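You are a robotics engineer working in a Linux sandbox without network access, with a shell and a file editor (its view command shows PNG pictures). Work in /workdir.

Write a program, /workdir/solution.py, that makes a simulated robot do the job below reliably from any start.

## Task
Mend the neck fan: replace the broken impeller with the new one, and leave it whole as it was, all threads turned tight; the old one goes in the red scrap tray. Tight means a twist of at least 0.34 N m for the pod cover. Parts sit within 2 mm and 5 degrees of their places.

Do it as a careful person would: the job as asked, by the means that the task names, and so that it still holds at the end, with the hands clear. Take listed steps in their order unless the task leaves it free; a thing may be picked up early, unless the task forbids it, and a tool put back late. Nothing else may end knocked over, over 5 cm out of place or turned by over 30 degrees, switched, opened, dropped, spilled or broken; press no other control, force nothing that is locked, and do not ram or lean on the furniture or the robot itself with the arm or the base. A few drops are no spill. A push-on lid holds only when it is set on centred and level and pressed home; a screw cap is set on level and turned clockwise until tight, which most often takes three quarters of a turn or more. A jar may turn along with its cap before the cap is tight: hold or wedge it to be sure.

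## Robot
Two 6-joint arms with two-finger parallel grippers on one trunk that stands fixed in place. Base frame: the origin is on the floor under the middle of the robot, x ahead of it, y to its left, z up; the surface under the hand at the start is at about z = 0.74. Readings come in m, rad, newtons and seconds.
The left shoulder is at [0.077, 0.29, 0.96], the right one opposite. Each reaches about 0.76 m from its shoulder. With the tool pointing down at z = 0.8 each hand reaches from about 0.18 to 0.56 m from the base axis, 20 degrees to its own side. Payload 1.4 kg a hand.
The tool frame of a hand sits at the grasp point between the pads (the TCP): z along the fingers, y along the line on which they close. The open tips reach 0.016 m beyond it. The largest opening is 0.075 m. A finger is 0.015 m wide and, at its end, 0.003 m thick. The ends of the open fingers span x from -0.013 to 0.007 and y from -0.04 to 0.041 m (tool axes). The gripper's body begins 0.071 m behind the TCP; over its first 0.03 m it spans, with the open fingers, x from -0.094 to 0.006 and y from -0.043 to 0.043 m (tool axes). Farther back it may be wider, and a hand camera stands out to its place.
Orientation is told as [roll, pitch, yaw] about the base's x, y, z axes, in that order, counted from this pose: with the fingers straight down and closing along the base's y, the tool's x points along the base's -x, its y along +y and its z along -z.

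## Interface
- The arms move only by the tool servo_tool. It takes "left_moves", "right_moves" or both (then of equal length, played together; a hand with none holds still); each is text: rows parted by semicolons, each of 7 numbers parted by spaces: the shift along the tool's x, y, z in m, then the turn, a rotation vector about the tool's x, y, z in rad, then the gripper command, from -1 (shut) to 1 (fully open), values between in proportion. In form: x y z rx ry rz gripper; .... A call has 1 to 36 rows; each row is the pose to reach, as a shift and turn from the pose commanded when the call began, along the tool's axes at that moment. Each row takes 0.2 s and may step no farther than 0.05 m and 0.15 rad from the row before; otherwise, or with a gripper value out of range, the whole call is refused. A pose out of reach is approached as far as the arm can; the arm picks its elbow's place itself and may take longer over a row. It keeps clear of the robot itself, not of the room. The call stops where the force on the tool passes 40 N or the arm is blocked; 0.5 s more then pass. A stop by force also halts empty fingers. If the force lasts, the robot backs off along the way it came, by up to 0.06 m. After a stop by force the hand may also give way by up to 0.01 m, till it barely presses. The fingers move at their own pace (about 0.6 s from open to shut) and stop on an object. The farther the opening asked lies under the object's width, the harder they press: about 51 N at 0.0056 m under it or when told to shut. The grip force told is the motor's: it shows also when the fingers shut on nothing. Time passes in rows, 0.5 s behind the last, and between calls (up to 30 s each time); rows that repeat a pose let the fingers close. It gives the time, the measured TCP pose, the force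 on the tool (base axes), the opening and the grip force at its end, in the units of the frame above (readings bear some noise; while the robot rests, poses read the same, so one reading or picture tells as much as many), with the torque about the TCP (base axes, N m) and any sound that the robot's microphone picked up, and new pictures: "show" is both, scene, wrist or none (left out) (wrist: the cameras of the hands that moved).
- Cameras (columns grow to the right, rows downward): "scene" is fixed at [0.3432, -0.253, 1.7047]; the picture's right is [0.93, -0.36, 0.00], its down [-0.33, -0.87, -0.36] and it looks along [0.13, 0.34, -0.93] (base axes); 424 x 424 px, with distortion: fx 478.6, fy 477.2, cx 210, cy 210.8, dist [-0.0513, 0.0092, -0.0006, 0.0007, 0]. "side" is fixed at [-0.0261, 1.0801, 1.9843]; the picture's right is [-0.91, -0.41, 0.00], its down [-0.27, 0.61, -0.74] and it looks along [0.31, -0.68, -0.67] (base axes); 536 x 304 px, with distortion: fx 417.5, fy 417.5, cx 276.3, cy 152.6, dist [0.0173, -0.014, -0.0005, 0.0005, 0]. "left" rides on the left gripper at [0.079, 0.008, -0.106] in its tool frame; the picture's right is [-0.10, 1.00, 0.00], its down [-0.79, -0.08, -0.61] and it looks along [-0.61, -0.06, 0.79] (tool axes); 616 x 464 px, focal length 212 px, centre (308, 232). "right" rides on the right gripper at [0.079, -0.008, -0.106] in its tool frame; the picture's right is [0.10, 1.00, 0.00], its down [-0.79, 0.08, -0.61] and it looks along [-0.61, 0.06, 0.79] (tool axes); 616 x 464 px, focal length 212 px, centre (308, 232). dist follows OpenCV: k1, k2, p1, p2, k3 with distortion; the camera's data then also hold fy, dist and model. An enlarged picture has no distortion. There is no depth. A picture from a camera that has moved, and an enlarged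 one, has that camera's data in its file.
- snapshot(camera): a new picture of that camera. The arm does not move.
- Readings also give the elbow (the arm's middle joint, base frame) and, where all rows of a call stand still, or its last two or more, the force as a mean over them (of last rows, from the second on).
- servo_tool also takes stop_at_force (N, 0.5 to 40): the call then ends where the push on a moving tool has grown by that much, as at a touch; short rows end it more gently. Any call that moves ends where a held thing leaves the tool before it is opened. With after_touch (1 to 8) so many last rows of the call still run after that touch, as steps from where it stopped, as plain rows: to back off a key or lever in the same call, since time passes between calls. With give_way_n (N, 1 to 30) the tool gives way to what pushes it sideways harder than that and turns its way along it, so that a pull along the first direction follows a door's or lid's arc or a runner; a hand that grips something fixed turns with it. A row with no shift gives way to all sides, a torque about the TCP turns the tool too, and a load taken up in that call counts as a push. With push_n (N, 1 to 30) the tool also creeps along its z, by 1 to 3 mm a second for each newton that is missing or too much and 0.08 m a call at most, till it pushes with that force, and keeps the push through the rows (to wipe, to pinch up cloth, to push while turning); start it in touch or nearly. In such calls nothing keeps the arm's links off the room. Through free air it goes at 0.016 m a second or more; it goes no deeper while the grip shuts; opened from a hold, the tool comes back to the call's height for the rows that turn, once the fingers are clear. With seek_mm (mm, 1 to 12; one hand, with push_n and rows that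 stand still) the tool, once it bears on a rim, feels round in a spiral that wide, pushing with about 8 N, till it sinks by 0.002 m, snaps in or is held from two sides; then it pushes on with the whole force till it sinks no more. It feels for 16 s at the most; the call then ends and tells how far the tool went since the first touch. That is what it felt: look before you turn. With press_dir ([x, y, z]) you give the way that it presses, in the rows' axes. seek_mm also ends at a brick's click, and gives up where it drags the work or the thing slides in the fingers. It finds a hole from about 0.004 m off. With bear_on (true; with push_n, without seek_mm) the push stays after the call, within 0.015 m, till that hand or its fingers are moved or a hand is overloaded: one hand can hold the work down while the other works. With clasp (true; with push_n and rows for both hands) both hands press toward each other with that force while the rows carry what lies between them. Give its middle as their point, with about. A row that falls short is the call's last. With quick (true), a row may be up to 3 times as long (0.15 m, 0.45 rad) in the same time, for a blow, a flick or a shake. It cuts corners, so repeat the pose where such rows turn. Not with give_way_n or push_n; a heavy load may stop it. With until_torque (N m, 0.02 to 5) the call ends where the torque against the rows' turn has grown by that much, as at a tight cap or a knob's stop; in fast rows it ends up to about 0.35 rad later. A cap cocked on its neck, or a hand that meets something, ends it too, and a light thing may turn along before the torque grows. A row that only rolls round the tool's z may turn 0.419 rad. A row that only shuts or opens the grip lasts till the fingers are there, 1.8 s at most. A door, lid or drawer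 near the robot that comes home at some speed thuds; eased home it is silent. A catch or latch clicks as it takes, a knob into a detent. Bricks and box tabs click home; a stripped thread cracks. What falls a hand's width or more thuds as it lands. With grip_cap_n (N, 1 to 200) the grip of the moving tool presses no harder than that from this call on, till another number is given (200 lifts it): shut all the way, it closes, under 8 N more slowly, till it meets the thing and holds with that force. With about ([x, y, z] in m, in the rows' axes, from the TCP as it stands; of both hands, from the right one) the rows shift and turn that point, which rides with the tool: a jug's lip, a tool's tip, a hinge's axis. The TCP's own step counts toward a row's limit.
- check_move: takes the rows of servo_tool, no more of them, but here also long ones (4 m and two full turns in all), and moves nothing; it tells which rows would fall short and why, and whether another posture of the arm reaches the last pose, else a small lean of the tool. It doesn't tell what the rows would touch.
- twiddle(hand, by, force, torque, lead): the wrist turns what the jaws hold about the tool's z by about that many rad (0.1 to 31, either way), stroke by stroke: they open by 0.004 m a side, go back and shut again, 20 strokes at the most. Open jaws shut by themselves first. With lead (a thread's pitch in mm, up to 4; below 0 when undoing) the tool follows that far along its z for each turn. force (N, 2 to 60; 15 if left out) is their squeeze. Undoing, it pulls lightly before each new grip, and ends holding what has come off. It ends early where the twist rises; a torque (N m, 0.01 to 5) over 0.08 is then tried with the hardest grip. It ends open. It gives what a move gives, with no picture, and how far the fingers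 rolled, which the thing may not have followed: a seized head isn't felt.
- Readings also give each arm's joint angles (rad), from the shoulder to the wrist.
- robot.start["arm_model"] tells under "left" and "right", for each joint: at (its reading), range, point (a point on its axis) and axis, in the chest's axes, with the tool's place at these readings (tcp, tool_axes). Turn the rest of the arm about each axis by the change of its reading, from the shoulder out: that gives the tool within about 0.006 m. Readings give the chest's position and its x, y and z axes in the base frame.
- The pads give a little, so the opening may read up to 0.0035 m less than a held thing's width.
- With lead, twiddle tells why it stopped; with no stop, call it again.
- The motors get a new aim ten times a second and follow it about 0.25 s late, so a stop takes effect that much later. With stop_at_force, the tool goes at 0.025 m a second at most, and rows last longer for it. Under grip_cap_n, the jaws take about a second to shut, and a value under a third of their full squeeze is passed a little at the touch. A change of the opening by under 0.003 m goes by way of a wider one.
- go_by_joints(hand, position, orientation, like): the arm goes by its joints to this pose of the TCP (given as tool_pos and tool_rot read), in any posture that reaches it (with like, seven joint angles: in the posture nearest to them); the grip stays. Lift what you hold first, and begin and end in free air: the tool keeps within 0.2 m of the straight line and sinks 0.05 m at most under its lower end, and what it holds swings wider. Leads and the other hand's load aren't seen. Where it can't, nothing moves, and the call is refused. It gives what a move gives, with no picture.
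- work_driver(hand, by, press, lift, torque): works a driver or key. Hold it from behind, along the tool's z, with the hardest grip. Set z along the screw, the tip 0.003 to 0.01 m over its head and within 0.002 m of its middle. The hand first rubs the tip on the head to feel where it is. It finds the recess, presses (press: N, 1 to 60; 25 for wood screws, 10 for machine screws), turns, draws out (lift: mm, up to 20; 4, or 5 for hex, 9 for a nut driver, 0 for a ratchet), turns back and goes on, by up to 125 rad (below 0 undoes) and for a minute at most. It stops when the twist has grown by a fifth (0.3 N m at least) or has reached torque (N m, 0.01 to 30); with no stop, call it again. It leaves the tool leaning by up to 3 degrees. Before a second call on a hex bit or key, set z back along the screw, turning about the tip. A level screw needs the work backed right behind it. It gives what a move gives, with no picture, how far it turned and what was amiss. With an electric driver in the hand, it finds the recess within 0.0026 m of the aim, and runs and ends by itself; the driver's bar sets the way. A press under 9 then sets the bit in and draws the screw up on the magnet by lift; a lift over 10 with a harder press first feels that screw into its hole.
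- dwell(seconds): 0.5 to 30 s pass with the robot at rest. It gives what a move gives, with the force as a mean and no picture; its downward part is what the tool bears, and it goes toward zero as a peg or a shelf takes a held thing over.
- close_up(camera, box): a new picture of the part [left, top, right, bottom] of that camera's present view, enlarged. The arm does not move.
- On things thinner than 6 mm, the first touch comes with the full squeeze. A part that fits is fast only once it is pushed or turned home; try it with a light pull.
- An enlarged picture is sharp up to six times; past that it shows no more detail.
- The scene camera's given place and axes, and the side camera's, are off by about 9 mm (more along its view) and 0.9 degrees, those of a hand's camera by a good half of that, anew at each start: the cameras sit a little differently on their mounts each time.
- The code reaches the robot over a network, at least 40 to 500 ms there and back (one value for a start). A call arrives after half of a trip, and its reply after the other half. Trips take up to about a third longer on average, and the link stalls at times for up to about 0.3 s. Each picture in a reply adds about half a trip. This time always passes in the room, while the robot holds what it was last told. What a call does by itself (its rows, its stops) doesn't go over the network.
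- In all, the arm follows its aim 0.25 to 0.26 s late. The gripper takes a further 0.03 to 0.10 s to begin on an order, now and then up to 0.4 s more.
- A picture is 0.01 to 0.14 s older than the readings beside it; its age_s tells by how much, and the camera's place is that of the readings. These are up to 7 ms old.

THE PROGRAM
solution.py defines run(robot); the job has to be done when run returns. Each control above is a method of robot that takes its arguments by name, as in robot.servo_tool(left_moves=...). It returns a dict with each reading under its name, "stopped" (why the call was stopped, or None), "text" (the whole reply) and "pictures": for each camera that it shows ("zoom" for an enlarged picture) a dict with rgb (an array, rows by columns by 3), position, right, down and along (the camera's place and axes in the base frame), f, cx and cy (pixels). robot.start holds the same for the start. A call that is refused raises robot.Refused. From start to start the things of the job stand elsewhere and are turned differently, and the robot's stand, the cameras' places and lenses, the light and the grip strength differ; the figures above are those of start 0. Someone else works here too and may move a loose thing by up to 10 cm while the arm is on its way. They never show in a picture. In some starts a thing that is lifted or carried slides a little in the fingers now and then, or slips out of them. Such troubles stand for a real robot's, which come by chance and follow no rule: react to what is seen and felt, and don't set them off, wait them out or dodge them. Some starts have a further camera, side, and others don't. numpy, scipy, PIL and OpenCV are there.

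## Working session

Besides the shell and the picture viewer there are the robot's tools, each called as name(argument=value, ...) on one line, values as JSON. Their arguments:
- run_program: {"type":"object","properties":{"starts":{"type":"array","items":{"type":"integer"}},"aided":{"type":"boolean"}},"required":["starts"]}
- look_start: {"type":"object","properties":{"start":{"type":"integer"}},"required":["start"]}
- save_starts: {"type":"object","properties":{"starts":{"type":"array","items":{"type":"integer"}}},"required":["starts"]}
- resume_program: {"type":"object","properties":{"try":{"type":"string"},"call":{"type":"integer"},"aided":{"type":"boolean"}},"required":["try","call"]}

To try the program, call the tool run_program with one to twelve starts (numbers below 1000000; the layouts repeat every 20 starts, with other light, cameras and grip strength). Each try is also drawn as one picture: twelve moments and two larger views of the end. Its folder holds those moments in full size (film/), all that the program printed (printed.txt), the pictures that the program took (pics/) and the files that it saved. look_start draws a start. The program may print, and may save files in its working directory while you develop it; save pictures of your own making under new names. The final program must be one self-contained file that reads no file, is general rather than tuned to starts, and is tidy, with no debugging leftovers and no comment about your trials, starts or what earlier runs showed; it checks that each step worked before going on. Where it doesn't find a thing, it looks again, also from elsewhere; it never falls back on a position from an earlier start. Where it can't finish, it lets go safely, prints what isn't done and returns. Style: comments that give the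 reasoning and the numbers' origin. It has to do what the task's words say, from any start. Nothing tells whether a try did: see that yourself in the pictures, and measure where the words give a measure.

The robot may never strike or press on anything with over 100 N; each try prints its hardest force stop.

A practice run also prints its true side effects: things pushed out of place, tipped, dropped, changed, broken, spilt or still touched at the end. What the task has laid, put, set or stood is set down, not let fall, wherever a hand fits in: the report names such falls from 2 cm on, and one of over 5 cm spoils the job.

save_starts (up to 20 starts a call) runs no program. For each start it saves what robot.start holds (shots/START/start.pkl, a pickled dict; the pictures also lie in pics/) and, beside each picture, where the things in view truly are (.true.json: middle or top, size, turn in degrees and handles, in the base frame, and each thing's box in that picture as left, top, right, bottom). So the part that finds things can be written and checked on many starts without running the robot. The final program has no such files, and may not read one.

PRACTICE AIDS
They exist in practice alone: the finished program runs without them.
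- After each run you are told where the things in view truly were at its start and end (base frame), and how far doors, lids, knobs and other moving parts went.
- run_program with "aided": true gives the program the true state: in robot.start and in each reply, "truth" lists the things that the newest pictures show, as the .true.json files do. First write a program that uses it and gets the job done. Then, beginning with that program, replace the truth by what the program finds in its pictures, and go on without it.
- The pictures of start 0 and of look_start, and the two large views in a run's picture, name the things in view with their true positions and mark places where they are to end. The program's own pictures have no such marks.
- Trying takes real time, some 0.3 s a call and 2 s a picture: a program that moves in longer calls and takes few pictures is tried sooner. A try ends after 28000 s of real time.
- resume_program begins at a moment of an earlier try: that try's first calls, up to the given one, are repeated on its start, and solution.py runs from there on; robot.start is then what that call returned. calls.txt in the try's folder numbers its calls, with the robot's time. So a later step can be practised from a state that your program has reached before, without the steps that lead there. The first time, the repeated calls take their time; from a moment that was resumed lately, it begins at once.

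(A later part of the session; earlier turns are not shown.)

```bash
cd /workdir; ls; wc -l src/*; cat dev/build.sh; cat src/10_math.py src/20_view.py
```

```text
dev
old
pics
runs
shots
solution.py
src
start0
v
   87 src/10_math.py
  179 src/20_view.py
  201 src/25_models.py
  110 src/27_plan.py
  229 src/30_arm.py
  749 src/40_job.py
 1555 total
cd /workdir; cat src/[1-4]?_*.py dev/dbg.py dev/$1.py > solution.py; python3 -m pyflakes solution.py 2>/dev/null; python3 -c "import ast;ast.parse(open('solution.py').read())"
import cv2
import numpy as np
from scipy import ndimage
from scipy.spatial.transform import Rotation

MM = 0.001
DEG = np.pi / 180
UP = np.array([0.0, 0.0, 1.0])
FINGERS_DOWN = np.diag([-1.0, 1.0, -1.0])  # the tool's axes at roll = pitch = yaw = 0
inv = np.linalg.inv
norm = np.linalg.norm


# ---------------------------------------------------------------- poses (4 x 4 matrices)

def turn(vector):
    return cv2.Rodrigues(np.asarray(vector, float).reshape(3, 1))[0]


def turn_vector(rotation):
    return Rotation.from_matrix(rotation).as_rotvec()


def pose(rotation=None, place=None):
    result = np.eye(4)
    if rotation is not None:
        result[:3, :3] = rotation
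    if place is not None:
        result[:3, 3] = place
    return result


def shift(x, y, z):
    return pose(place=(x, y, z))


def upright(x, y, z, yaw=0.0):
    return pose(turn((0, 0, yaw)), (x, y, z))


def nudge(step):
    """The pose that six numbers stand for: a rotation vector, then a shift."""
    return pose(turn(step[:3]), step[3:6])


def gap(start, end):
    """The nudge that leads from one pose to another, in the first one's axes."""
    between = inv(start) @ end
    return np.r_[turn_vector(between[:3, :3]), between[:3, 3]]


def apply(matrix, points):
    return np.asarray(points, float) @ matrix[:3, :3].T + matrix[:3, 3]


def tilt_of(matrix):
    return float(np.arccos(np.clip(matrix[2, 2], -1, 1)))


def yaw_of(matrix):
    return float(np.arctan2(matrix[1, 0] - matrix[0, 1], matrix[0, 0] + matrix[1, 1]))


def wrap(angle):
    return (angle + np.pi) % (2 * np.pi) - np.pi


def line(start, end, step=0.03, swing=0.12):
    """Poses along the straight way from start (left out) to end."""
    way = gap(start, end)
    count = int(max(1, np.ceil(norm(way[3:]) / step), np.ceil(norm(way[:3]) / swing)))
    return [start @ nudge(way * k / count) for k in range(1, count + 1)]


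class Trouble(Exception):
    """A step that could not be done."""



class Slipped(Trouble):
    """The part in a hand has left it."""

    def __init__(self, arm):
        super().__init__("the %s slipped out of the fingers" % arm.held.name)
        self.arm, self.part = arm, arm.held
        self.part.place = (arm.tool @ arm.grasp)[:3, 3]
        arm.held = None

# ---------------------------------------------------------------- pictures and outline fitting

class View:
    """A picture with its lens, and with colours measured against the grey bench."""

    def __init__(self, data, white=None):
        self.rgb = np.asarray(data["rgb"], np.float32)
        self.size = np.array(self.rgb.shape[1::-1])
        self.focal = np.array([data["f"], data.get("fy", data["f"])])
        self.centre = np.array([data["cx"], data["cy"]]) - 0.5  # pixel k's middle is at k + 0.5
        self.dist = np.asarray(data.get("dist", np.zeros(5)), float)
        left, _, right = np.linalg.svd(np.c_[data["right"], data["down"], data["along"]])
        self.camera = pose(left @ right, data["position"])
        self.hidden = np.zeros(self.rgb.shape[:2], np.uint8)  # where the hand, or what it holds, is in the way
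        self.gradients = {}
        self.balance(self.find_white() if white is None else white)

    def balance(self, white):
        self.white = white
        self.even = self.rgb / white  # the bench is about (1, 1, 1) here
        self.warm, self.grey, self.cool = (np.ascontiguousarray(self.even[..., k]) for k in range(3))
        self.red = np.log((self.warm + 0.03) / (self.grey + 0.03))
        self.yellow = np.log((self.grey + 0.03) / (self.cool + 0.03))
        self.plain = (np.abs(self.red) < 0.17) & (np.abs(self.yellow) < 0.17) & (self.grey > 0.35)
        self.scarlet = (self.red > 0.7) & (self.red > 0.55 + 2.5 * self.yellow) & (self.yellow > -0.1)
        self.brown = (self.red > 0.25) & (self.yellow > 0.03) & ~self.scarlet
        self.pink = (self.red > 0.17) & (self.yellow <= 0.03) & ~self.scarlet

    def find_white(self):
        """The commonest pale colour on the bench top before the robot, which is the bench's own."""
        x, y = np.mgrid[0.25:0.62:0.005, -0.3:0.3:0.005]
        pixels = self.pixels(apply(inv(self.camera), np.c_[x.ravel(), y.ravel(), np.full(x.size, BENCH)]))
        columns, rows = np.int32(pixels[self.holds(pixels)]).T
        dots = self.rgb[rows, columns] + 1
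        dots = dots[(dots.min(1) > 60) & (dots.max(1) < 250) & (dots.max(1) < 1.6 * dots.min(1))]
        if len(dots) < 50:
            return np.full(3, 160, np.float32)
        hue = np.log(dots[:, [0, 2]] / dots[:, [1]])
        counts, first, second = np.histogram2d(*hue.T, bins=50, range=[[-0.5, 0.5]] * 2)
        i, j = np.unravel_index(np.argmax(ndimage.gaussian_filter(counts, 1)), counts.shape)
        return np.median(dots[norm(hue - [first[i] + 0.01, second[j] + 0.01], axis=1) < 0.06], axis=0)

    def pixels(self, points):
        """Where points given in the camera's axes fall in the picture."""
        flat = points[..., :2] / np.maximum(points[..., 2:], 1e-3)
        if self.dist.any():
            k1, k2, p1, p2, k3 = self.dist
            x, y = flat[..., 0], flat[..., 1]
            r2 = np.minimum(x * x + y * y, 1.5)
            radial = 1 + r2 * (k1 + r2 * (k2 + r2 * k3))
            flat = np.stack([x * radial + 2 * p1 * x * y + p2 * (r2 + 2 * x * x),
                             y * radial + 2 * p2 * x * y + p1 * (r2 + 2 * y * y)], -1)
        return flat * self.focal + self.centre

    def holds(self, pixels, margin=4):
        return ((pixels > margin) & (pixels < self.size - 1 - margin)).all(-1)

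    def hide(self, points):
        """Marks the outline of a convex thing with these corners as hidden."""
        pixels = self.pixels(apply(inv(self.camera), points)).clip(-20000, 20000)
        hull = cv2.convexHull(np.int32(pixels.round()))
        cv2.fillConvexPoly(self.hidden, hull, 1)
        cv2.polylines(self.hidden, [hull], True, 1, 5)

    def directions(self, channel, blur):
        """The channel's gradient, scaled to about 1 on every clear edge, with a border of zeros."""
        key = (id(channel), round(blur, 1))
        if key not in self.gradients:
            smooth = cv2.GaussianBlur(np.log(channel + 0.1), (0, 0), blur)
            across, down = cv2.Sobel(smooth, -1, 1, 0), cv2.Sobel(smooth, -1, 0, 1)
            scale = (self.hidden == 0) / (np.hypot(across, down) + 0.25 / blur)
            self.gradients[key] = np.pad(across * scale, 1), np.pad(down * scale, 1)
        return self.gradients[key]


def sample(channel, pixels):
    return ndimage.map_coordinates(np.asarray(channel, np.float32), [pixels[..., 1], pixels[..., 0]],
                                   order=1, mode="nearest")


class Curve:
    """Points on an outline of a model, each with the way along it and the way out of it."""

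    def __init__(self, points, along, out):
        self.points, self.along, self.out = points, along, out

    def __add__(self, other):
        return Curve(np.r_[self.points, other.points], np.r_[self.along, other.along], np.r_[self.out, other.out])

    def __getitem__(self, keep):
        return Curve(self.points[keep], self.along[keep], self.out[keep])

    def project(self, view, to_camera):
        """Pixels of the points, and the outward normals in the picture."""
        at = view.pixels(apply(to_camera, self.points))
        along = view.pixels(apply(to_camera, self.points + 1e-4 * self.along)) - at
        out = view.pixels(apply(to_camera, self.points + 1e-4 * self.out)) - at
        normals = np.c_[along[:, 1], -along[:, 0]]
        normals *= (np.sign((normals * out).sum(1)) / (norm(normals, axis=1) + 1e-12))[:, None]
        return at, normals


def ring(radius, height, count, x=0.0, y=0.0):
    angles = np.arange(count) * 2 * np.pi / count
    out = np.c_[np.cos(angles), np.sin(angles), 0 * angles]
    return Curve(radius * out + [x, y, height], np.cross(UP, out), out)


def stroke(start, end, out, count, spare=0.1):
    start, end = np.array(start, float), np.array(end, float)
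    points = start + np.linspace(spare, 1 - spare, count)[:, None] * (end - start)
    return Curve(points, np.tile((end - start) / norm(end - start), (count, 1)), np.tile(np.array(out, float), (count, 1)))


class Edges:
    """For each point of a curve, the strongest step of a channel within reach (pixels) of it.

    sign is 1 where the channel grows outward, -1 where it falls, and 0 where it may do either."""

    def __init__(self, view, to_camera, curve, channel, sign, reach, blur=0.7):
        at, self.normals = curve.project(view, to_camera)
        self.view, self.points = view, curve.points
        steps = np.arange(-reach - 1.5, reach + 1.51, 0.25)
        profile = sample(channel, at[:, None] + steps[None, :, None] * self.normals[:, None])
        slope = 4 * ndimage.gaussian_filter1d(profile, 4 * blur, axis=1, order=1, mode="nearest")
        slope = slope * sign if sign else np.abs(slope)
        best = 6 + np.argmax(slope[:, 6:-6], axis=1)
        before, peak, after = (slope[np.arange(len(best)), best + k] for k in (-1, 0, 1))
        fine = np.clip((before - after) / (2 * (before - 2 * peak + after) - 1e-9), -1, 1)
        self.found = at + (steps[best] + 0.25 * fine)[:, None] * self.normals
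        seen = (apply(to_camera, self.points)[:, 2] > 0.02) & view.holds(at) & (sample(view.hidden, at) == 0)
        self.shown = int(seen.sum())
        self.strength = np.where(seen & view.holds(self.found) & (peak >= before) & (peak >= after), peak, 0)

    def beside(self, channel, distance):
        """The channel so many pixels outside (below 0: inside) of each edge."""
        return sample(channel, self.found + distance * self.normals)

    def keep(self, good):
        self.points, self.found, self.normals = self.points[good], self.found[good], self.normals[good]
        self.strength = self.strength[good]
        return self

    def misses(self, to_camera):
        return ((self.view.pixels(apply(to_camera, self.points)) - self.found) * self.normals).sum(1)


class Fit:
    """Moves a model until its outlines lie on the edges of a picture.

    place(x) is the model's pose in the camera for the unknowns x, which start at 0 and have the
    covariance given; find(pose, reach) gives lists of Edges. The reach shrinks step by step."""

    NOISE = 0.5  # pixels; single edges scatter by 0.15, but neighbours err alike

    def __init__(self, place, covariance, find, reaches, start=None):
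        prior = inv(covariance)
        x = np.zeros(len(prior)) if start is None else np.array(start, float)
        for reach in reaches:
            self.edges = find(place(x), reach)
            for _ in range(3):
                miss = self.misses(place(x))
                slope = np.array([(self.misses(place(x + d)) - miss) / 1e-6 for d in 1e-6 * np.eye(len(x))]).T
                weight = 1 / (1 + (miss / max(0.35, reach / 4)) ** 2) / max(self.NOISE, reach / 6) ** 2
                self.information = slope.T @ (slope * weight[:, None])
                x -= np.linalg.solve(self.information + prior, slope.T @ (weight * miss) + prior @ x)
        self.x, self.pose = x, place(x)
        self.covariance = inv(self.information + prior)
        self.hits = [int((np.abs(edges.misses(self.pose)) < 0.7).sum()) for edges in self.edges]
        self.share = sum(self.hits) / max(1, sum(edges.shown for edges in self.edges))

    def misses(self, to_camera):
        return np.concatenate([edges.misses(to_camera) for edges in self.edges])


def spread(*sigmas):
    return np.diag(np.square(sigmas))
```

```bash
cd /workdir; cat src/25_models.py src/27_plan.py
```

```text
# ---------------------------------------------------------------- what things look like
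# All sizes were measured by fitting these outlines to close-ups taken from several sides.

BENCH = 0.740
BOARD_TOP = 0.746
TRAY_FLOOR, TRAY_RIM, TRAY_SIZE = 0.744, 0.770, np.array([0.12, 0.10])
BOX_TOP = 0.816  # the fan boxes, the tallest things near the work
# The fan's axes: origin on the floor midway between the pods, x toward the bow of the neck band.
BOARD_X, BOARD_Y = (-0.0396, 0.1741), 0.1017
SCREW_INSET, SCREW_RADIUS = 0.00574, 0.0031
POD_Y, BOW_X, TAG_X = 0.062, 0.087, 0.078
# A pod's axes: origin in the middle of the shoulder on which its cover sits.
SHOULDER = 0.768
NECK_TOP, SHAFT_TOP = 3 * MM, 6 * MM
BAND_TOP, FAN_TOP = 0.778, 0.792
TIP = np.array([7, 0, 16]) * MM  # the fingertips' corner that is lowest when they lean outward, in the tool's axes
TAN = 0.25  # between the tints of the white impeller and of the tan one


def arc(eye, radius, height, least=-2, most=2, count=80):
    """The part of a level circle that faces the eye by so much (1: nearest, -1: farthest)."""
    curve = ring(radius, height, count)
    facing = curve.out[:, :2] @ eye[:2] / norm(eye[:2])
    return curve[(facing > least) & (facing < most)]


def flanks(eye, radius, low, high, count):
    """The two lines at which the eye's rays graze an upright cylinder."""
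    toward, aside = np.arctan2(eye[1], eye[0]), np.arccos(min(1, radius / norm(eye[:2])))
    outs = [np.array([np.cos(angle), np.sin(angle), 0]) for angle in (toward - aside, toward + aside)]
    first, second = (stroke(radius * out + low * UP, radius * out + high * UP, out, count) for out in outs)
    return first + second


# A thing's marks are its outlines as seen from an eye: (curve, channel, sign of the step outward).
# Faces that look up are lit better than walls are, which gives the signs on things of one colour.

def pod_marks(view, eye):
    return [(arc(eye, 25.1 * MM, NECK_TOP, -0.1), view.warm, 1),
            (arc(eye, 27.2 * MM, NECK_TOP, 0.3), view.warm, -1),
            (arc(eye, 27.2 * MM, 0, 0.5), view.warm, 1),
            (arc(eye, 30 * MM, 0, -0.4), view.warm, -1),
            (arc(eye, 30 * MM, -20.3 * MM, 0.35), view.cool, -1),
            (flanks(eye, 30 * MM, -12 * MM, 0, 8), view.cool, -1)]


def shaded_pod_marks(view, eye):
    """In the shadow of a cover held over it, the pod's level faces may be darker than its walls."""
    return [(curve, channel, sign if channel is view.cool else 0) for curve, channel, sign in pod_marks(view, eye)]


def cover_marks(view, eye):
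    return [(ring(7.5 * MM, 24.1 * MM, 40), view.grey, -1), (ring(22.9 * MM, 24 * MM, 100), view.grey, 1)]


def impeller_top_marks(view, eye):
    """The hand's shadow may make the top ring darker than what lies round it, so its rims have no sign."""
    return [(ring(17.5 * MM, 24 * MM, 70), view.grey, 0), (ring(20 * MM, 24 * MM, 60), view.grey, 0),
            (arc(eye, 20 * MM, 22.5 * MM, 0.3), view.grey, -1)]


def impeller_marks(view, eye):
    return impeller_top_marks(view, eye) + [(arc(eye, 20 * MM, 0, 0.3), view.grey, -1)]


def knob_marks(view, eye):
    # The far outline passes from the foot of the 1 mm chamfer to its top where the rays graze it.
    graze = -(eye[2] - 21 * MM) / norm(eye[:2])
    outline = (arc(eye, 6.5 * MM, 0, 0.1, count=60) + flanks(eye, 6.5 * MM, 0, 20 * MM, 14)
               + arc(eye, 6.5 * MM, 20 * MM, graze, 0, 60) + arc(eye, 5.5 * MM, 21 * MM, most=graze, count=60))
    return [(outline, view.warm, 1), (arc(eye, 5.5 * MM, 21 * MM, 0.3, count=50), view.warm, 0)]


def knob_top_marks(view, eye):
    """On the shaft, the impeller hides the lower half of the knob."""
    return [(curve[curve.points[:, 2] > 13 * MM], channel, sign) for curve, channel, sign in knob_marks(view, eye)]


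def sweep(view, marks, to_camera, axes, span, step):
    """Slides a thing along two of its axes: all the shifts tried, and how well its marks lie on edges at each."""
    steps = np.arange(-span, span + step / 2, step)
    shifts = np.zeros((len(steps) ** 2, 3))
    shifts[:, axes] = np.stack(np.meshgrid(steps, steps), -1).reshape(-1, 2)
    moves = np.float32(shifts @ to_camera[:3, :3].T)
    blur = max(0.7, round(0.5 * step * view.focal[0] / max(to_camera[2, 3], 0.05)))
    total, count = 0, 0
    for curve, channel, sign in marks(view, inv(to_camera)[:3, 3]):
        curve = curve[::2]
        normals = np.float32(curve.project(view, to_camera)[1])
        pixels = view.pixels(np.float32(apply(to_camera, curve.points)) + moves[:, None])
        columns, rows = np.int32(np.clip(pixels + 1.5, 0, view.size + 1)).transpose(2, 0, 1)
        across, down = (field[rows, columns] for field in view.directions(channel, blur))
        # An edge that runs another way counts against the mark, so mere texture scores nothing.
        agree = across * normals[:, 0] + down * normals[:, 1]
        agree = (sign * agree if sign else np.abs(agree)) - np.abs(across * normals[:, 1] - down * normals[:, 0])
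        total, count = total + agree.clip(-0.3, 1).sum(1), count + len(normals)
    return shifts, total / count


def fit_thing(view, marks, guess, doubt, axes=(0, 1), span=8 * MM):
    """Fits a thing's pose, from a guess that is good to span along two of its axes.

    Its rims lie so close together that one may pass for another, so the best six starts are all fitted."""
    to_camera = inv(view.camera) @ guess
    shifts, scores = sweep(view, marks, to_camera, axes, span, max(0.5 * MM, span / 20))

    def find(placed, reach):
        found = [Edges(view, placed, curve, channel, sign, reach, 1.0)
                 for curve, channel, sign in marks(view, inv(placed)[:3, 3])]
        return [edges.keep(edges.strength > 0.012) for edges in found]

    fits = []
    while len(fits) < 6 and scores.max() > -1:
        best = np.argmax(scores)
        fits.append(Fit(lambda x: to_camera @ nudge(x), doubt, find, (5, 4, 3, 2), start=np.r_[0, 0, 0, shifts[best]]))
        scores[norm(shifts - shifts[best], axis=1) < 1.3 * MM] = -1
    fit = max(fits, key=lambda fit: sum(fit.hits))
    fit.place = view.camera @ fit.pose
    return fit


def finger_outline(opening):
    """Both fingers' outline as the hand's camera sees it: outer edge, end, and the pad's far edge."""
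    curves = []
    for side in (1, -1):
        for start, end, out, count in (((7, 3.0, 15), (7, 7.5, -11.1), (0, 1, 0), 14),
                                       ((7, 0.6, 16.1), (7, 2.4, 16.1), (0, 0, 1), 4),
                                       ((6, 0, 16), (-5.1, 0, 16), (0, -1, 0), 8),
                                       ((-5.1, 0, 16), (-27.2, 0.4, -10), (0, -1, 0), 12)):
            start, end = ((np.array(point) * MM + [0, opening / 2, 0]) * [1, side, 1] for point in (start, end))
            curves.append(stroke(start, end, np.multiply(out, [1, side, 1]), count, 0.12))
    return sum(curves[1:], curves[0])


def hand_solids(opening):
    """The corners of convex solids that enclose the gripper, in the tool's axes."""
    def section(back, thick, z):
        return [(x * MM, opening / 2 + y * MM, z * MM) for x in (7, back) for y in (0, thick)]

    finger = [np.array(section(-5, 3, 16) + section(-28, 7.5, -11)),
              np.array(section(-28, 7.5, -11) + section(-80, 30, -66))]
    body = np.array([(x, y, z) for x in (7, -94) for y in (-48, 48) for z in (-64, -150)]) * MM
    return finger + [solid * [1, -1, 1] for solid in finger] + [body]


def hand_points(opening):
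    """Points all over the gripper and its camera, in the tool's axes."""
    edges = [np.linspace(solid[:4], solid[4:], 6) for solid in hand_solids(opening)[:4]]
    palm = np.mgrid[-94:7:5j, -48:48:5j, -64:-64:1j] * MM
    camera = np.mgrid[58:100:3j, -30:30:3j, -125:-88:2j] * MM
    return np.concatenate([edge.reshape(-1, 3) for edge in edges] + [box.reshape(3, -1).T for box in (palm, camera)])


def tint(view, to_camera):
    """How yellow an impeller's near wall is."""
    wall = np.concatenate([arc(inv(to_camera)[:3, 3], 20 * MM, z * MM, 0.3).points for z in (1, 12, 23)])
    return float(np.median(sample(view.yellow, view.pixels(apply(to_camera, wall)))))


def fit_mount(view, mount, opening):
    """The camera's true seat on the hand, from where the fingers stand in its picture."""
    outline = finger_outline(opening)
    light = view.even.max(2)
    shade = np.log(light + 0.06)

    def find(to_camera, reach):
        edges = Edges(view, to_camera, outline, shade if reach > 5 else light, 1, reach, 1.0)
        return [edges.keep((edges.strength > 0.04) & (edges.beside(light, -3) < 0.6))]

    return Fit(lambda x: nudge(x) @ inv(mount), spread(*[0.25 * DEG] * 3, *[6 * MM] * 3), find, (45, 30, 15, 8, 4, 2))


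def board_finder(view):
    """Finds the board's four edges and its corner screws."""
    corners = np.array([(BOARD_X[0], -BOARD_Y), (BOARD_X[0], BOARD_Y), (BOARD_X[1], BOARD_Y), (BOARD_X[1], -BOARD_Y)])
    outward = np.array([(-1, 0), (0, 1), (1, 0), (0, -1)], float)
    brown, bench = np.float32(view.brown), np.float32(view.plain)
    screws = [ring(SCREW_RADIUS, BOARD_TOP + 0.7 * MM, 12, *(corners[k] - SCREW_INSET * (outward[k] + outward[k - 1])))
              for k in range(4)]
    screws = sum(screws[1:], screws[0])

    def find(to_camera, reach):
        eye, result = inv(to_camera)[:2, 3], []
        for k in range(4):
            # Where the board's flank shows, its lower edge makes the outline.
            z = BENCH if (eye - corners[k]) @ outward[k] > 0 else BOARD_TOP
            side = stroke((*corners[k], z), (*corners[(k + 1) % 4], z), (*outward[k], 0), 50, 0.03)
            if reach > 4:
                edges = Edges(view, to_camera, side, bench - brown, 1, reach, 1.5)
            else:
                edges = Edges(view, to_camera, side, view.grey, 1, reach)
            result.append(edges.keep((edges.strength > (0.25 if reach > 4 else 0.035))
                                     & (edges.beside(brown, -4) > 0.5) & (edges.beside(bench, 3) > 0.5)))
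        if reach < 4:
            edges = Edges(view, to_camera, screws, view.grey, -1, 1.5, 0.5)
            result.append(edges.keep((edges.strength > 0.05) & (edges.beside(brown, 2) > 0.5)))
        return result

    return find


# ---------------------------------------------------------------- the bench seen from above

CELL = 3 * MM
GRID_X, GRID_Y = np.arange(0.15, 0.80, CELL), np.arange(-0.55, 0.55, CELL)
GRID = np.stack(np.meshgrid(GRID_X, GRID_Y, indexing="ij"), -1)


def on_level(height):
    return np.dstack([GRID, np.full(GRID.shape[:2], height)])


def cells_at(points):
    cells = np.round((points[:, :2] - GRID[0, 0]) / CELL).astype(int)
    return tuple(cells.clip(0, np.array(GRID.shape[:2]) - 1).T)


def from_above(view, channel, height):
    """A channel laid on the level plane at this height, and which cells the picture shows."""
    points = apply(inv(view.camera), on_level(height))
    pixels = view.pixels(points).astype(np.float32)
    shown = (points[..., 2] > 0.03) & view.holds(pixels, 1)

    def lay(picture):
        return cv2.remap(picture.astype(np.float32), pixels[..., 0], pixels[..., 1], cv2.INTER_LINEAR)

    shown &= lay(view.hidden) < 0.1
    return lay(channel) * shown, shown


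def match_plan(layers, template, size, yaws):
    """The place and yaw at which template(x, y), a weight for each layer, scores best; 1 is a full match."""
    steps = np.arange(-round(size / CELL), round(size / CELL) + 1) * CELL
    x, y = np.meshgrid(steps, steps, indexing="ij")
    best = (-1, None)
    for yaw in yaws:
        weights = np.float32(template(x * np.cos(yaw) + y * np.sin(yaw), y * np.cos(yaw) - x * np.sin(yaw)))
        score = sum(cv2.filter2D(np.float32(layer), -1, weight, borderType=cv2.BORDER_CONSTANT)
                    for layer, weight in zip(layers, weights)) / weights.max(0).clip(0).sum()
        if score.max() > best[0]:
            best = (float(score.max()), upright(*GRID[np.unravel_index(score.argmax(), score.shape)], 0, yaw))
    return best


def fan_outlines(x, y):
    """In the fan's axes: how far a point is outside the board, from the band's middle line, and from a pod's axis."""
    return (np.maximum(np.abs(x - np.mean(BOARD_X)) - np.ptp(BOARD_X) / 2, np.abs(y) - BOARD_Y),
            np.where(x > 0, np.abs(np.hypot(np.maximum(x - BOW_X, 0), y) - POD_Y), 1), np.hypot(x, np.abs(y) - POD_Y))


def search_board(view):
    """The brown board with the pink band and the two grey covers on it: (score, the fan's axes)."""
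    middle = np.mean(BOARD_X)

    def template(x, y):
        out, band, cover = fan_outlines(x + middle, y)
        bare = (out < 0) & (cover > 0.036) & (band > 0.02)
        around = (out > 0.003) & (out < 0.02)
        return [1.0 * bare - around - (band < 0.008), 1.0 * ((band < 0.012) & (cover > 0.03)) - bare - around,
                1.0 * (cover < 0.025) - bare]

    layers = [from_above(view, view.brown, BOARD_TOP)[0], from_above(view, view.pink, 0.775)[0],
              from_above(view, view.plain & (view.grey < 0.9), FAN_TOP)[0]]
    yaw = yaw_of(match_plan(layers, template, 0.18, np.arange(-180, 180, 12) * DEG)[1])
    score, place = match_plan(layers, template, 0.18, yaw + np.arange(-8, 9, 2) * DEG)
    return score, place @ shift(-middle, 0, 0)


def search_tray(view):
    """The red tray: (score, its axes). Its footprint is what is red at its rim's height and at its foot's."""
    red = np.uint8(view.scarlet)
    for outline in cv2.findContours(red, cv2.RETR_EXTERNAL, cv2.CHAIN_APPROX_SIMPLE)[0]:
        cv2.fillConvexPoly(red, cv2.convexHull(outline), 1)  # its label, and what lies in it, count as red
    (rim, rim_shown), (foot, foot_shown) = (from_above(view, red, z) for z in (TRAY_RIM - MM, BENCH + 2 * MM))
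    other = np.maximum(rim_shown - rim, foot_shown - foot)

    def template(x, y):
        out = np.maximum(np.abs(x) - TRAY_SIZE[0] / 2, np.abs(y) - TRAY_SIZE[1] / 2)
        return [1.0 * (out < 0) - ((out > 0.004) & (out < 0.02)), -1.0 * (out < -0.004)]

    return match_plan([rim * foot, other], template, 0.11, np.arange(0, 180, 10) * DEG)


def holds_tan(view, tray):
    """Whether something tan, as large as half an impeller or more, is seen within the tray's rim."""
    inside = (np.abs(apply(inv(tray), on_level(0))[..., :2]) < TRAY_SIZE / 2 - 5 * MM).all(-1)
    area = from_above(view, (view.yellow > TAN) & (view.red < view.yellow + 0.2), TRAY_RIM - 5 * MM)[0][inside].sum() * CELL ** 2
    note("tan", area * 1e6)
    return area > 500 * MM ** 2


def bare_bench(view):
    """The pixels that show the empty bench: its colour, and no edge sharper than a shadow's."""
    smooth = cv2.GaussianBlur(np.log(view.grey + 0.05), (0, 0), 1)
    steep = np.hypot(cv2.Sobel(smooth, -1, 1, 0), cv2.Sobel(smooth, -1, 0, 1)) / 8 > 0.045
    return view.plain & ~ndimage.binary_closing(steep, iterations=3)


def likely_places(view, marks, heights):
    """Where in a wide view an upright thing with these marks may stand, best first; heights(x, y) is the ground's."""
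    found = []
    for x in np.arange(0.24, 0.72, 0.06):
        for y in np.arange(-0.42, 0.43, 0.06):
            middle = np.array([x, y, heights(x, y)])
            to_camera = inv(view.camera) @ shift(*middle)
            if 0.08 < to_camera[2, 3] and norm(to_camera[:3, 3]) < 0.6 and view.holds(view.pixels(to_camera[:3, 3]), -20):
                shifts, scores = sweep(view, marks, to_camera, (0, 1), 0.03, 1.2 * MM)
                found.append((scores.max(), middle + shifts[scores.argmax()]))
    return sorted(found, key=lambda entry: -entry[0])
```

```bash
cd /workdir; cat src/30_arm.py
```

```text
# ---------------------------------------------------------------- the arms

JOINTS = [0, 1, 3, 4, 5, 6]  # the third of the seven readings is a joint that never moves
OPENING = 0.075
PLAY = 0.12 * DEG  # a joint's play: the tool lies about 1 mm off, by the way that it last moved


def hand_at(x, y, z, yaw, lean):
    """The tool pose that puts the fingertips' lowest corner here, the fingers pointing outward by lean."""
    return upright(x, y, z, yaw) @ pose(turn((0, -lean, 0)) @ FINGERS_DOWN) @ shift(*-TIP)


def raised(matrix, height):
    return shift(0, 0, height) @ matrix


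class Arm:
    """One arm, moved in true poses.

    The readings are off by degrees. Nearly all of that is a fixed offset in each joint, so the true
    tool pose is taken as  shift(base) . chain(readings + offsets) . nudge(tool),  and these fifteen
    numbers are fitted to every pose at which the hand's camera has seen the fan's board."""

    PRIOR = np.r_[np.array([2, 1.5, 1.5, 2.5, 2.5, 3.5]) * DEG, 0.02, 0.02, 0.003, [0.4 * DEG] * 3, [0.8 * MM] * 3]

    def __init__(self, robot, side):
        self.robot, self.side = robot, side
        model = robot.start["arm_model"][side]
        self.zero = np.array(model["at"])[JOINTS]
        self.limits = np.array(model["range"])[JOINTS]
        self.pivots = np.array(model["point"])[JOINTS]
        self.axes = np.array(model["axis"])[JOINTS]
        self.axes /= norm(self.axes, axis=1)[:, None]
        self.chest = pose(np.array(robot.start["chest axes"]).T, robot.start["chest position"])
        left, _, right = np.linalg.svd(np.array(model["tool_axes"]).T)
        self.home = pose(left @ right, model["tcp"])
        self.foot = apply(self.chest, self.pivots[0])[:2]
        self.forget()
        self.sounds = ""  # what was heard since the fingers last shut
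        self.take(robot.start)
        self.command = self.read
        self.trust = 1
        self.grip = 1.0
        self.mount = inv(self.read) @ View(robot.start["pictures"][side]).camera
        self.white = None
        self.parked = False
        self.held, self.grasp = None, None  # the part in the fingers, and its pose in the tool's axes

    def forget(self):
        self.errors, self.doubt, self.sightings = np.zeros(15), np.diag(self.PRIOR ** 2), []

    def take(self, reply):
        rotation = Rotation.from_euler("xyz", reply[self.side + "_tool_rot"]).as_matrix() @ FINGERS_DOWN
        self.read = pose(rotation, reply[self.side + "_tool_pos"])
        # The pose is told more finely than the joint angles are, so the angles are solved from it.
        self.joints = self.solve(self.read, np.array(reply[self.side + "_joint angles"])[JOINTS])[0]
        self.width = reply[self.side + "_grip_width"]
        self.force = np.array(reply[self.side + "_contact_force"])
        self.twist = reply[self.side + "_moment"][2]
        self.stopped = reply.get("stopped")
        self.sounds += " ".join(row for row in reply.get("text", "").splitlines() if row.startswith("heard"))

    def chain(self, joints):
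        """The tool's pose, and how each joint nudges it (6 x 6, in the tool's axes)."""
        link, axes, pivots = self.chest, [], []
        for axis, pivot, angle in zip(self.axes, self.pivots, joints - self.zero):
            axes.append(link[:3, :3] @ axis)
            pivots.append(apply(link, pivot))
            rotation = turn(axis * angle)
            link = link @ pose(rotation, pivot - rotation @ pivot)
        tool = link @ self.home
        axes = np.array(axes)
        levers = np.cross(axes, tool[:3, 3] - np.array(pivots))
        return tool, np.c_[axes @ tool[:3, :3], levers @ tool[:3, :3]].T

    def solve(self, goal, seed):
        """Joint angles for a tool pose, and whether they reach it."""
        joints, scale = np.array(seed, float), np.array([0.2, 0.2, 0.2, 1, 1, 1])
        for _ in range(25):
            tool, slope = self.chain(joints)
            miss, slope = gap(tool, goal) * scale, slope * scale[:, None]
            if norm(miss) < 1e-5:
                return joints, True
            step = np.linalg.solve(slope.T @ slope + 1e-6 * np.eye(6), slope.T @ miss)
            joints = np.clip(joints + step * min(1, 0.5 / np.abs(step).max()), *self.limits.T)
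        return joints, False

    def true_pose(self, joints, errors=None):
        """The true tool pose at these readings, and its slope with the fifteen errors."""
        errors = self.errors if errors is None else errors
        tool, slope = self.chain(joints + errors[:6])
        by_base = np.r_[np.zeros((3, 3)), tool[:3, :3].T]
        return shift(*errors[6:9]) @ tool @ nudge(errors[9:]), np.c_[slope, by_base, np.eye(6)]

    def readings_for(self, goal, seed):
        joints, reached = self.solve(shift(*-self.errors[6:9]) @ goal @ inv(nudge(self.errors[9:])), seed + self.errors[:6])
        return joints - self.errors[:6], reached

    @property
    def tool(self):
        return self.true_pose(self.joints)[0]

    @staticmethod
    def scatter(slope):
        """Covariance of the tool's pose that the fifteen errors do not explain."""
        return PLAY ** 2 * slope[:, :6] @ slope[:, :6].T + spread(*[0.1 * DEG] * 3, *[0.3 * MM] * 3)

    def expect(self):
        tool, slope = self.true_pose(self.joints)
        return tool, slope @ self.doubt @ slope.T + self.scatter(slope)

    def learn(self, tool, information):
        """Fits the errors anew, with this sighting of the tool's true pose among the last forty."""
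        self.sightings = self.sightings[-39:] + [(self.joints, tool, inv(information + 1e-3 * np.eye(6)))]
        for _ in range(3):
            total = np.diag(self.PRIOR ** -2.0)
            pull = -total @ self.errors
            for joints, seen, covariance in self.sightings:
                tool, slope = self.true_pose(joints)
                miss, weight = gap(tool, seen), inv(covariance + self.scatter(slope))
                if len(self.sightings) > 3:
                    weight = weight / (1 + miss @ weight @ miss / 40)
                total, pull = total + slope.T @ weight @ slope, pull + slope.T @ weight @ miss
            self.doubt = inv(total)
            self.errors = self.errors + self.doubt @ pull

    def heading(self, place):
        """The yaw at which the fingers point straight away from the arm's foot."""
        return float(np.arctan2(place[1] - self.foot[1], place[0] - self.foot[0]))

    def reaches(self, *tools):
        """Whether the arm reaches these poses with 15 mm to spare, short of its joints' stops."""
        for tool in tools:
            heading = self.heading(tool[:3, 3])
            joints, reached = self.readings_for(upright(0, 0, 0, heading) @ shift(15 * MM, 0, 0)
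                                                @ upright(0, 0, 0, -heading) @ tool, self.zero)
            if not reached or (np.abs(joints[:, None] - self.limits).min(1)[3:] < 5 * DEG).any():
                return False
        return True

    def move(self, way, rest=1, free=True, **options):
        """Goes through true tool poses, a row each, and repeats the last row rest times.

        Rows count from the robot's last command, which is not told. self.command is the reading at
        which that command lets the arm rest, and every move through free air corrects it."""
        rows, last, seed = [], self.command, self.joints
        for goal in way:
            seed, reached = self.readings_for(goal, seed)
            if not reached:
                raise Trouble("a pose is out of the %s arm's reach" % self.side)
            rows += line(last, self.chain(seed)[0], 0.045, 0.14)
            last = rows[-1]
        rows += [last] * rest
        self.stopped = None
        while rows and not self.stopped:
            batch, rows = rows[:36], rows[36:]
            text = "; ".join(" ".join("%.6f" % value for value in (*step[3:], *step[:3], self.grip))
                             for step in (gap(self.command, row) for row in batch))
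            self.take(self.robot.servo_tool(**{self.side + "_moves": text}, **options))
            self.command = batch[-1]
        self.parked = False
        miss = gap(self.command, self.read)
        if self.stopped or "push_n" in options:
            self.command, self.trust = self.read, 0
        elif free and way:
            self.trust = min(self.trust + 1, 3) if norm(miss[3:]) < 4 * MM else 1
            self.command = self.command @ nudge(miss / self.trust)
        if self.held and self.width < self.held.radius:
            raise Slipped(self)

    def go(self, goal, step=0.03):
        """Goes straight to a pose through free air, and makes sure that it is there."""
        for _ in range(3):
            self.move(line(self.tool, goal, step))
            if norm(gap(self.tool, goal)[3:]) < 5 * MM:
                return
            if self.stopped and norm(self.force) > 25:
                break
        raise Trouble("the %s hand is held up on its way" % self.side)

    def travel(self, goal, height):
        """Goes up, across with the tool's middle at this height or more, and down."""
        start = self.tool
        first, second = (raised(end, max(0, height - end[2, 3])) for end in (start, goal))
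        way = line(start, first, 0.015) + [first] + line(first, second) + [second] + line(second, goal, 0.015)
        self.move(way)
        if norm(gap(self.tool, goal)[3:]) > 5 * MM:
            self.go(raised(self.tool, max(0, height - self.tool[2, 3])))
            self.go(second)
            self.go(goal)

    def aside(self, distance):
        """A shift across the arm's heading, which its first joint makes alone."""
        heading = self.heading(self.tool[:3, 3])
        return shift(-distance * np.sin(heading), distance * np.cos(heading), 0)

    def settle(self, goal):
        """Comes to a pose from above and from one side, so that play and friction always lie the same way."""
        back = self.aside(-3.5 * MM) @ raised(goal, 4 * MM)
        self.move(line(self.tool, back, 0.015) + [back, raised(goal, 3 * MM), goal])

    def press(self, force, rows=5, **options):
        down = [float(value) for value in self.read[:3, :3].T @ -UP]
        self.move([], rest=rows, push_n=force, press_dir=down, **options)

    def open(self, width=OPENING):
        self.held, self.grip = None, 2 * width / OPENING - 1
        self.move([], rest=2)

    def shut(self, force):
        self.grip, self.sounds = -1.0, ""
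        self.move([], rest=4, grip_cap_n=force)

    def look(self, point=None, radius=None):
        """The hand camera's whole view, or a close-up that shows so much round a point."""
        if point is None:
            picture = self.robot.snapshot(camera=self.side)["pictures"][self.side]
        else:
            x, y, depth = apply(inv(self.tool @ self.mount), point)
            half = np.clip(212 * radius / depth, 39, 231) * np.array([616 / 464, 1])  # 39: six times enlarged
            middle = np.clip(212 * np.array([x, y]) / depth + [308, 232], half, [616, 464] - half)
            box = [float(value) for value in (*(middle - half), *(middle + half))]
            picture = self.robot.close_up(camera=self.side, box=box)["pictures"]["zoom"]
        view = View(picture, self.white)
        view.camera = self.tool @ self.mount
        for solid in hand_solids(self.width):
            view.hide(apply(self.tool, solid))
        return view
```

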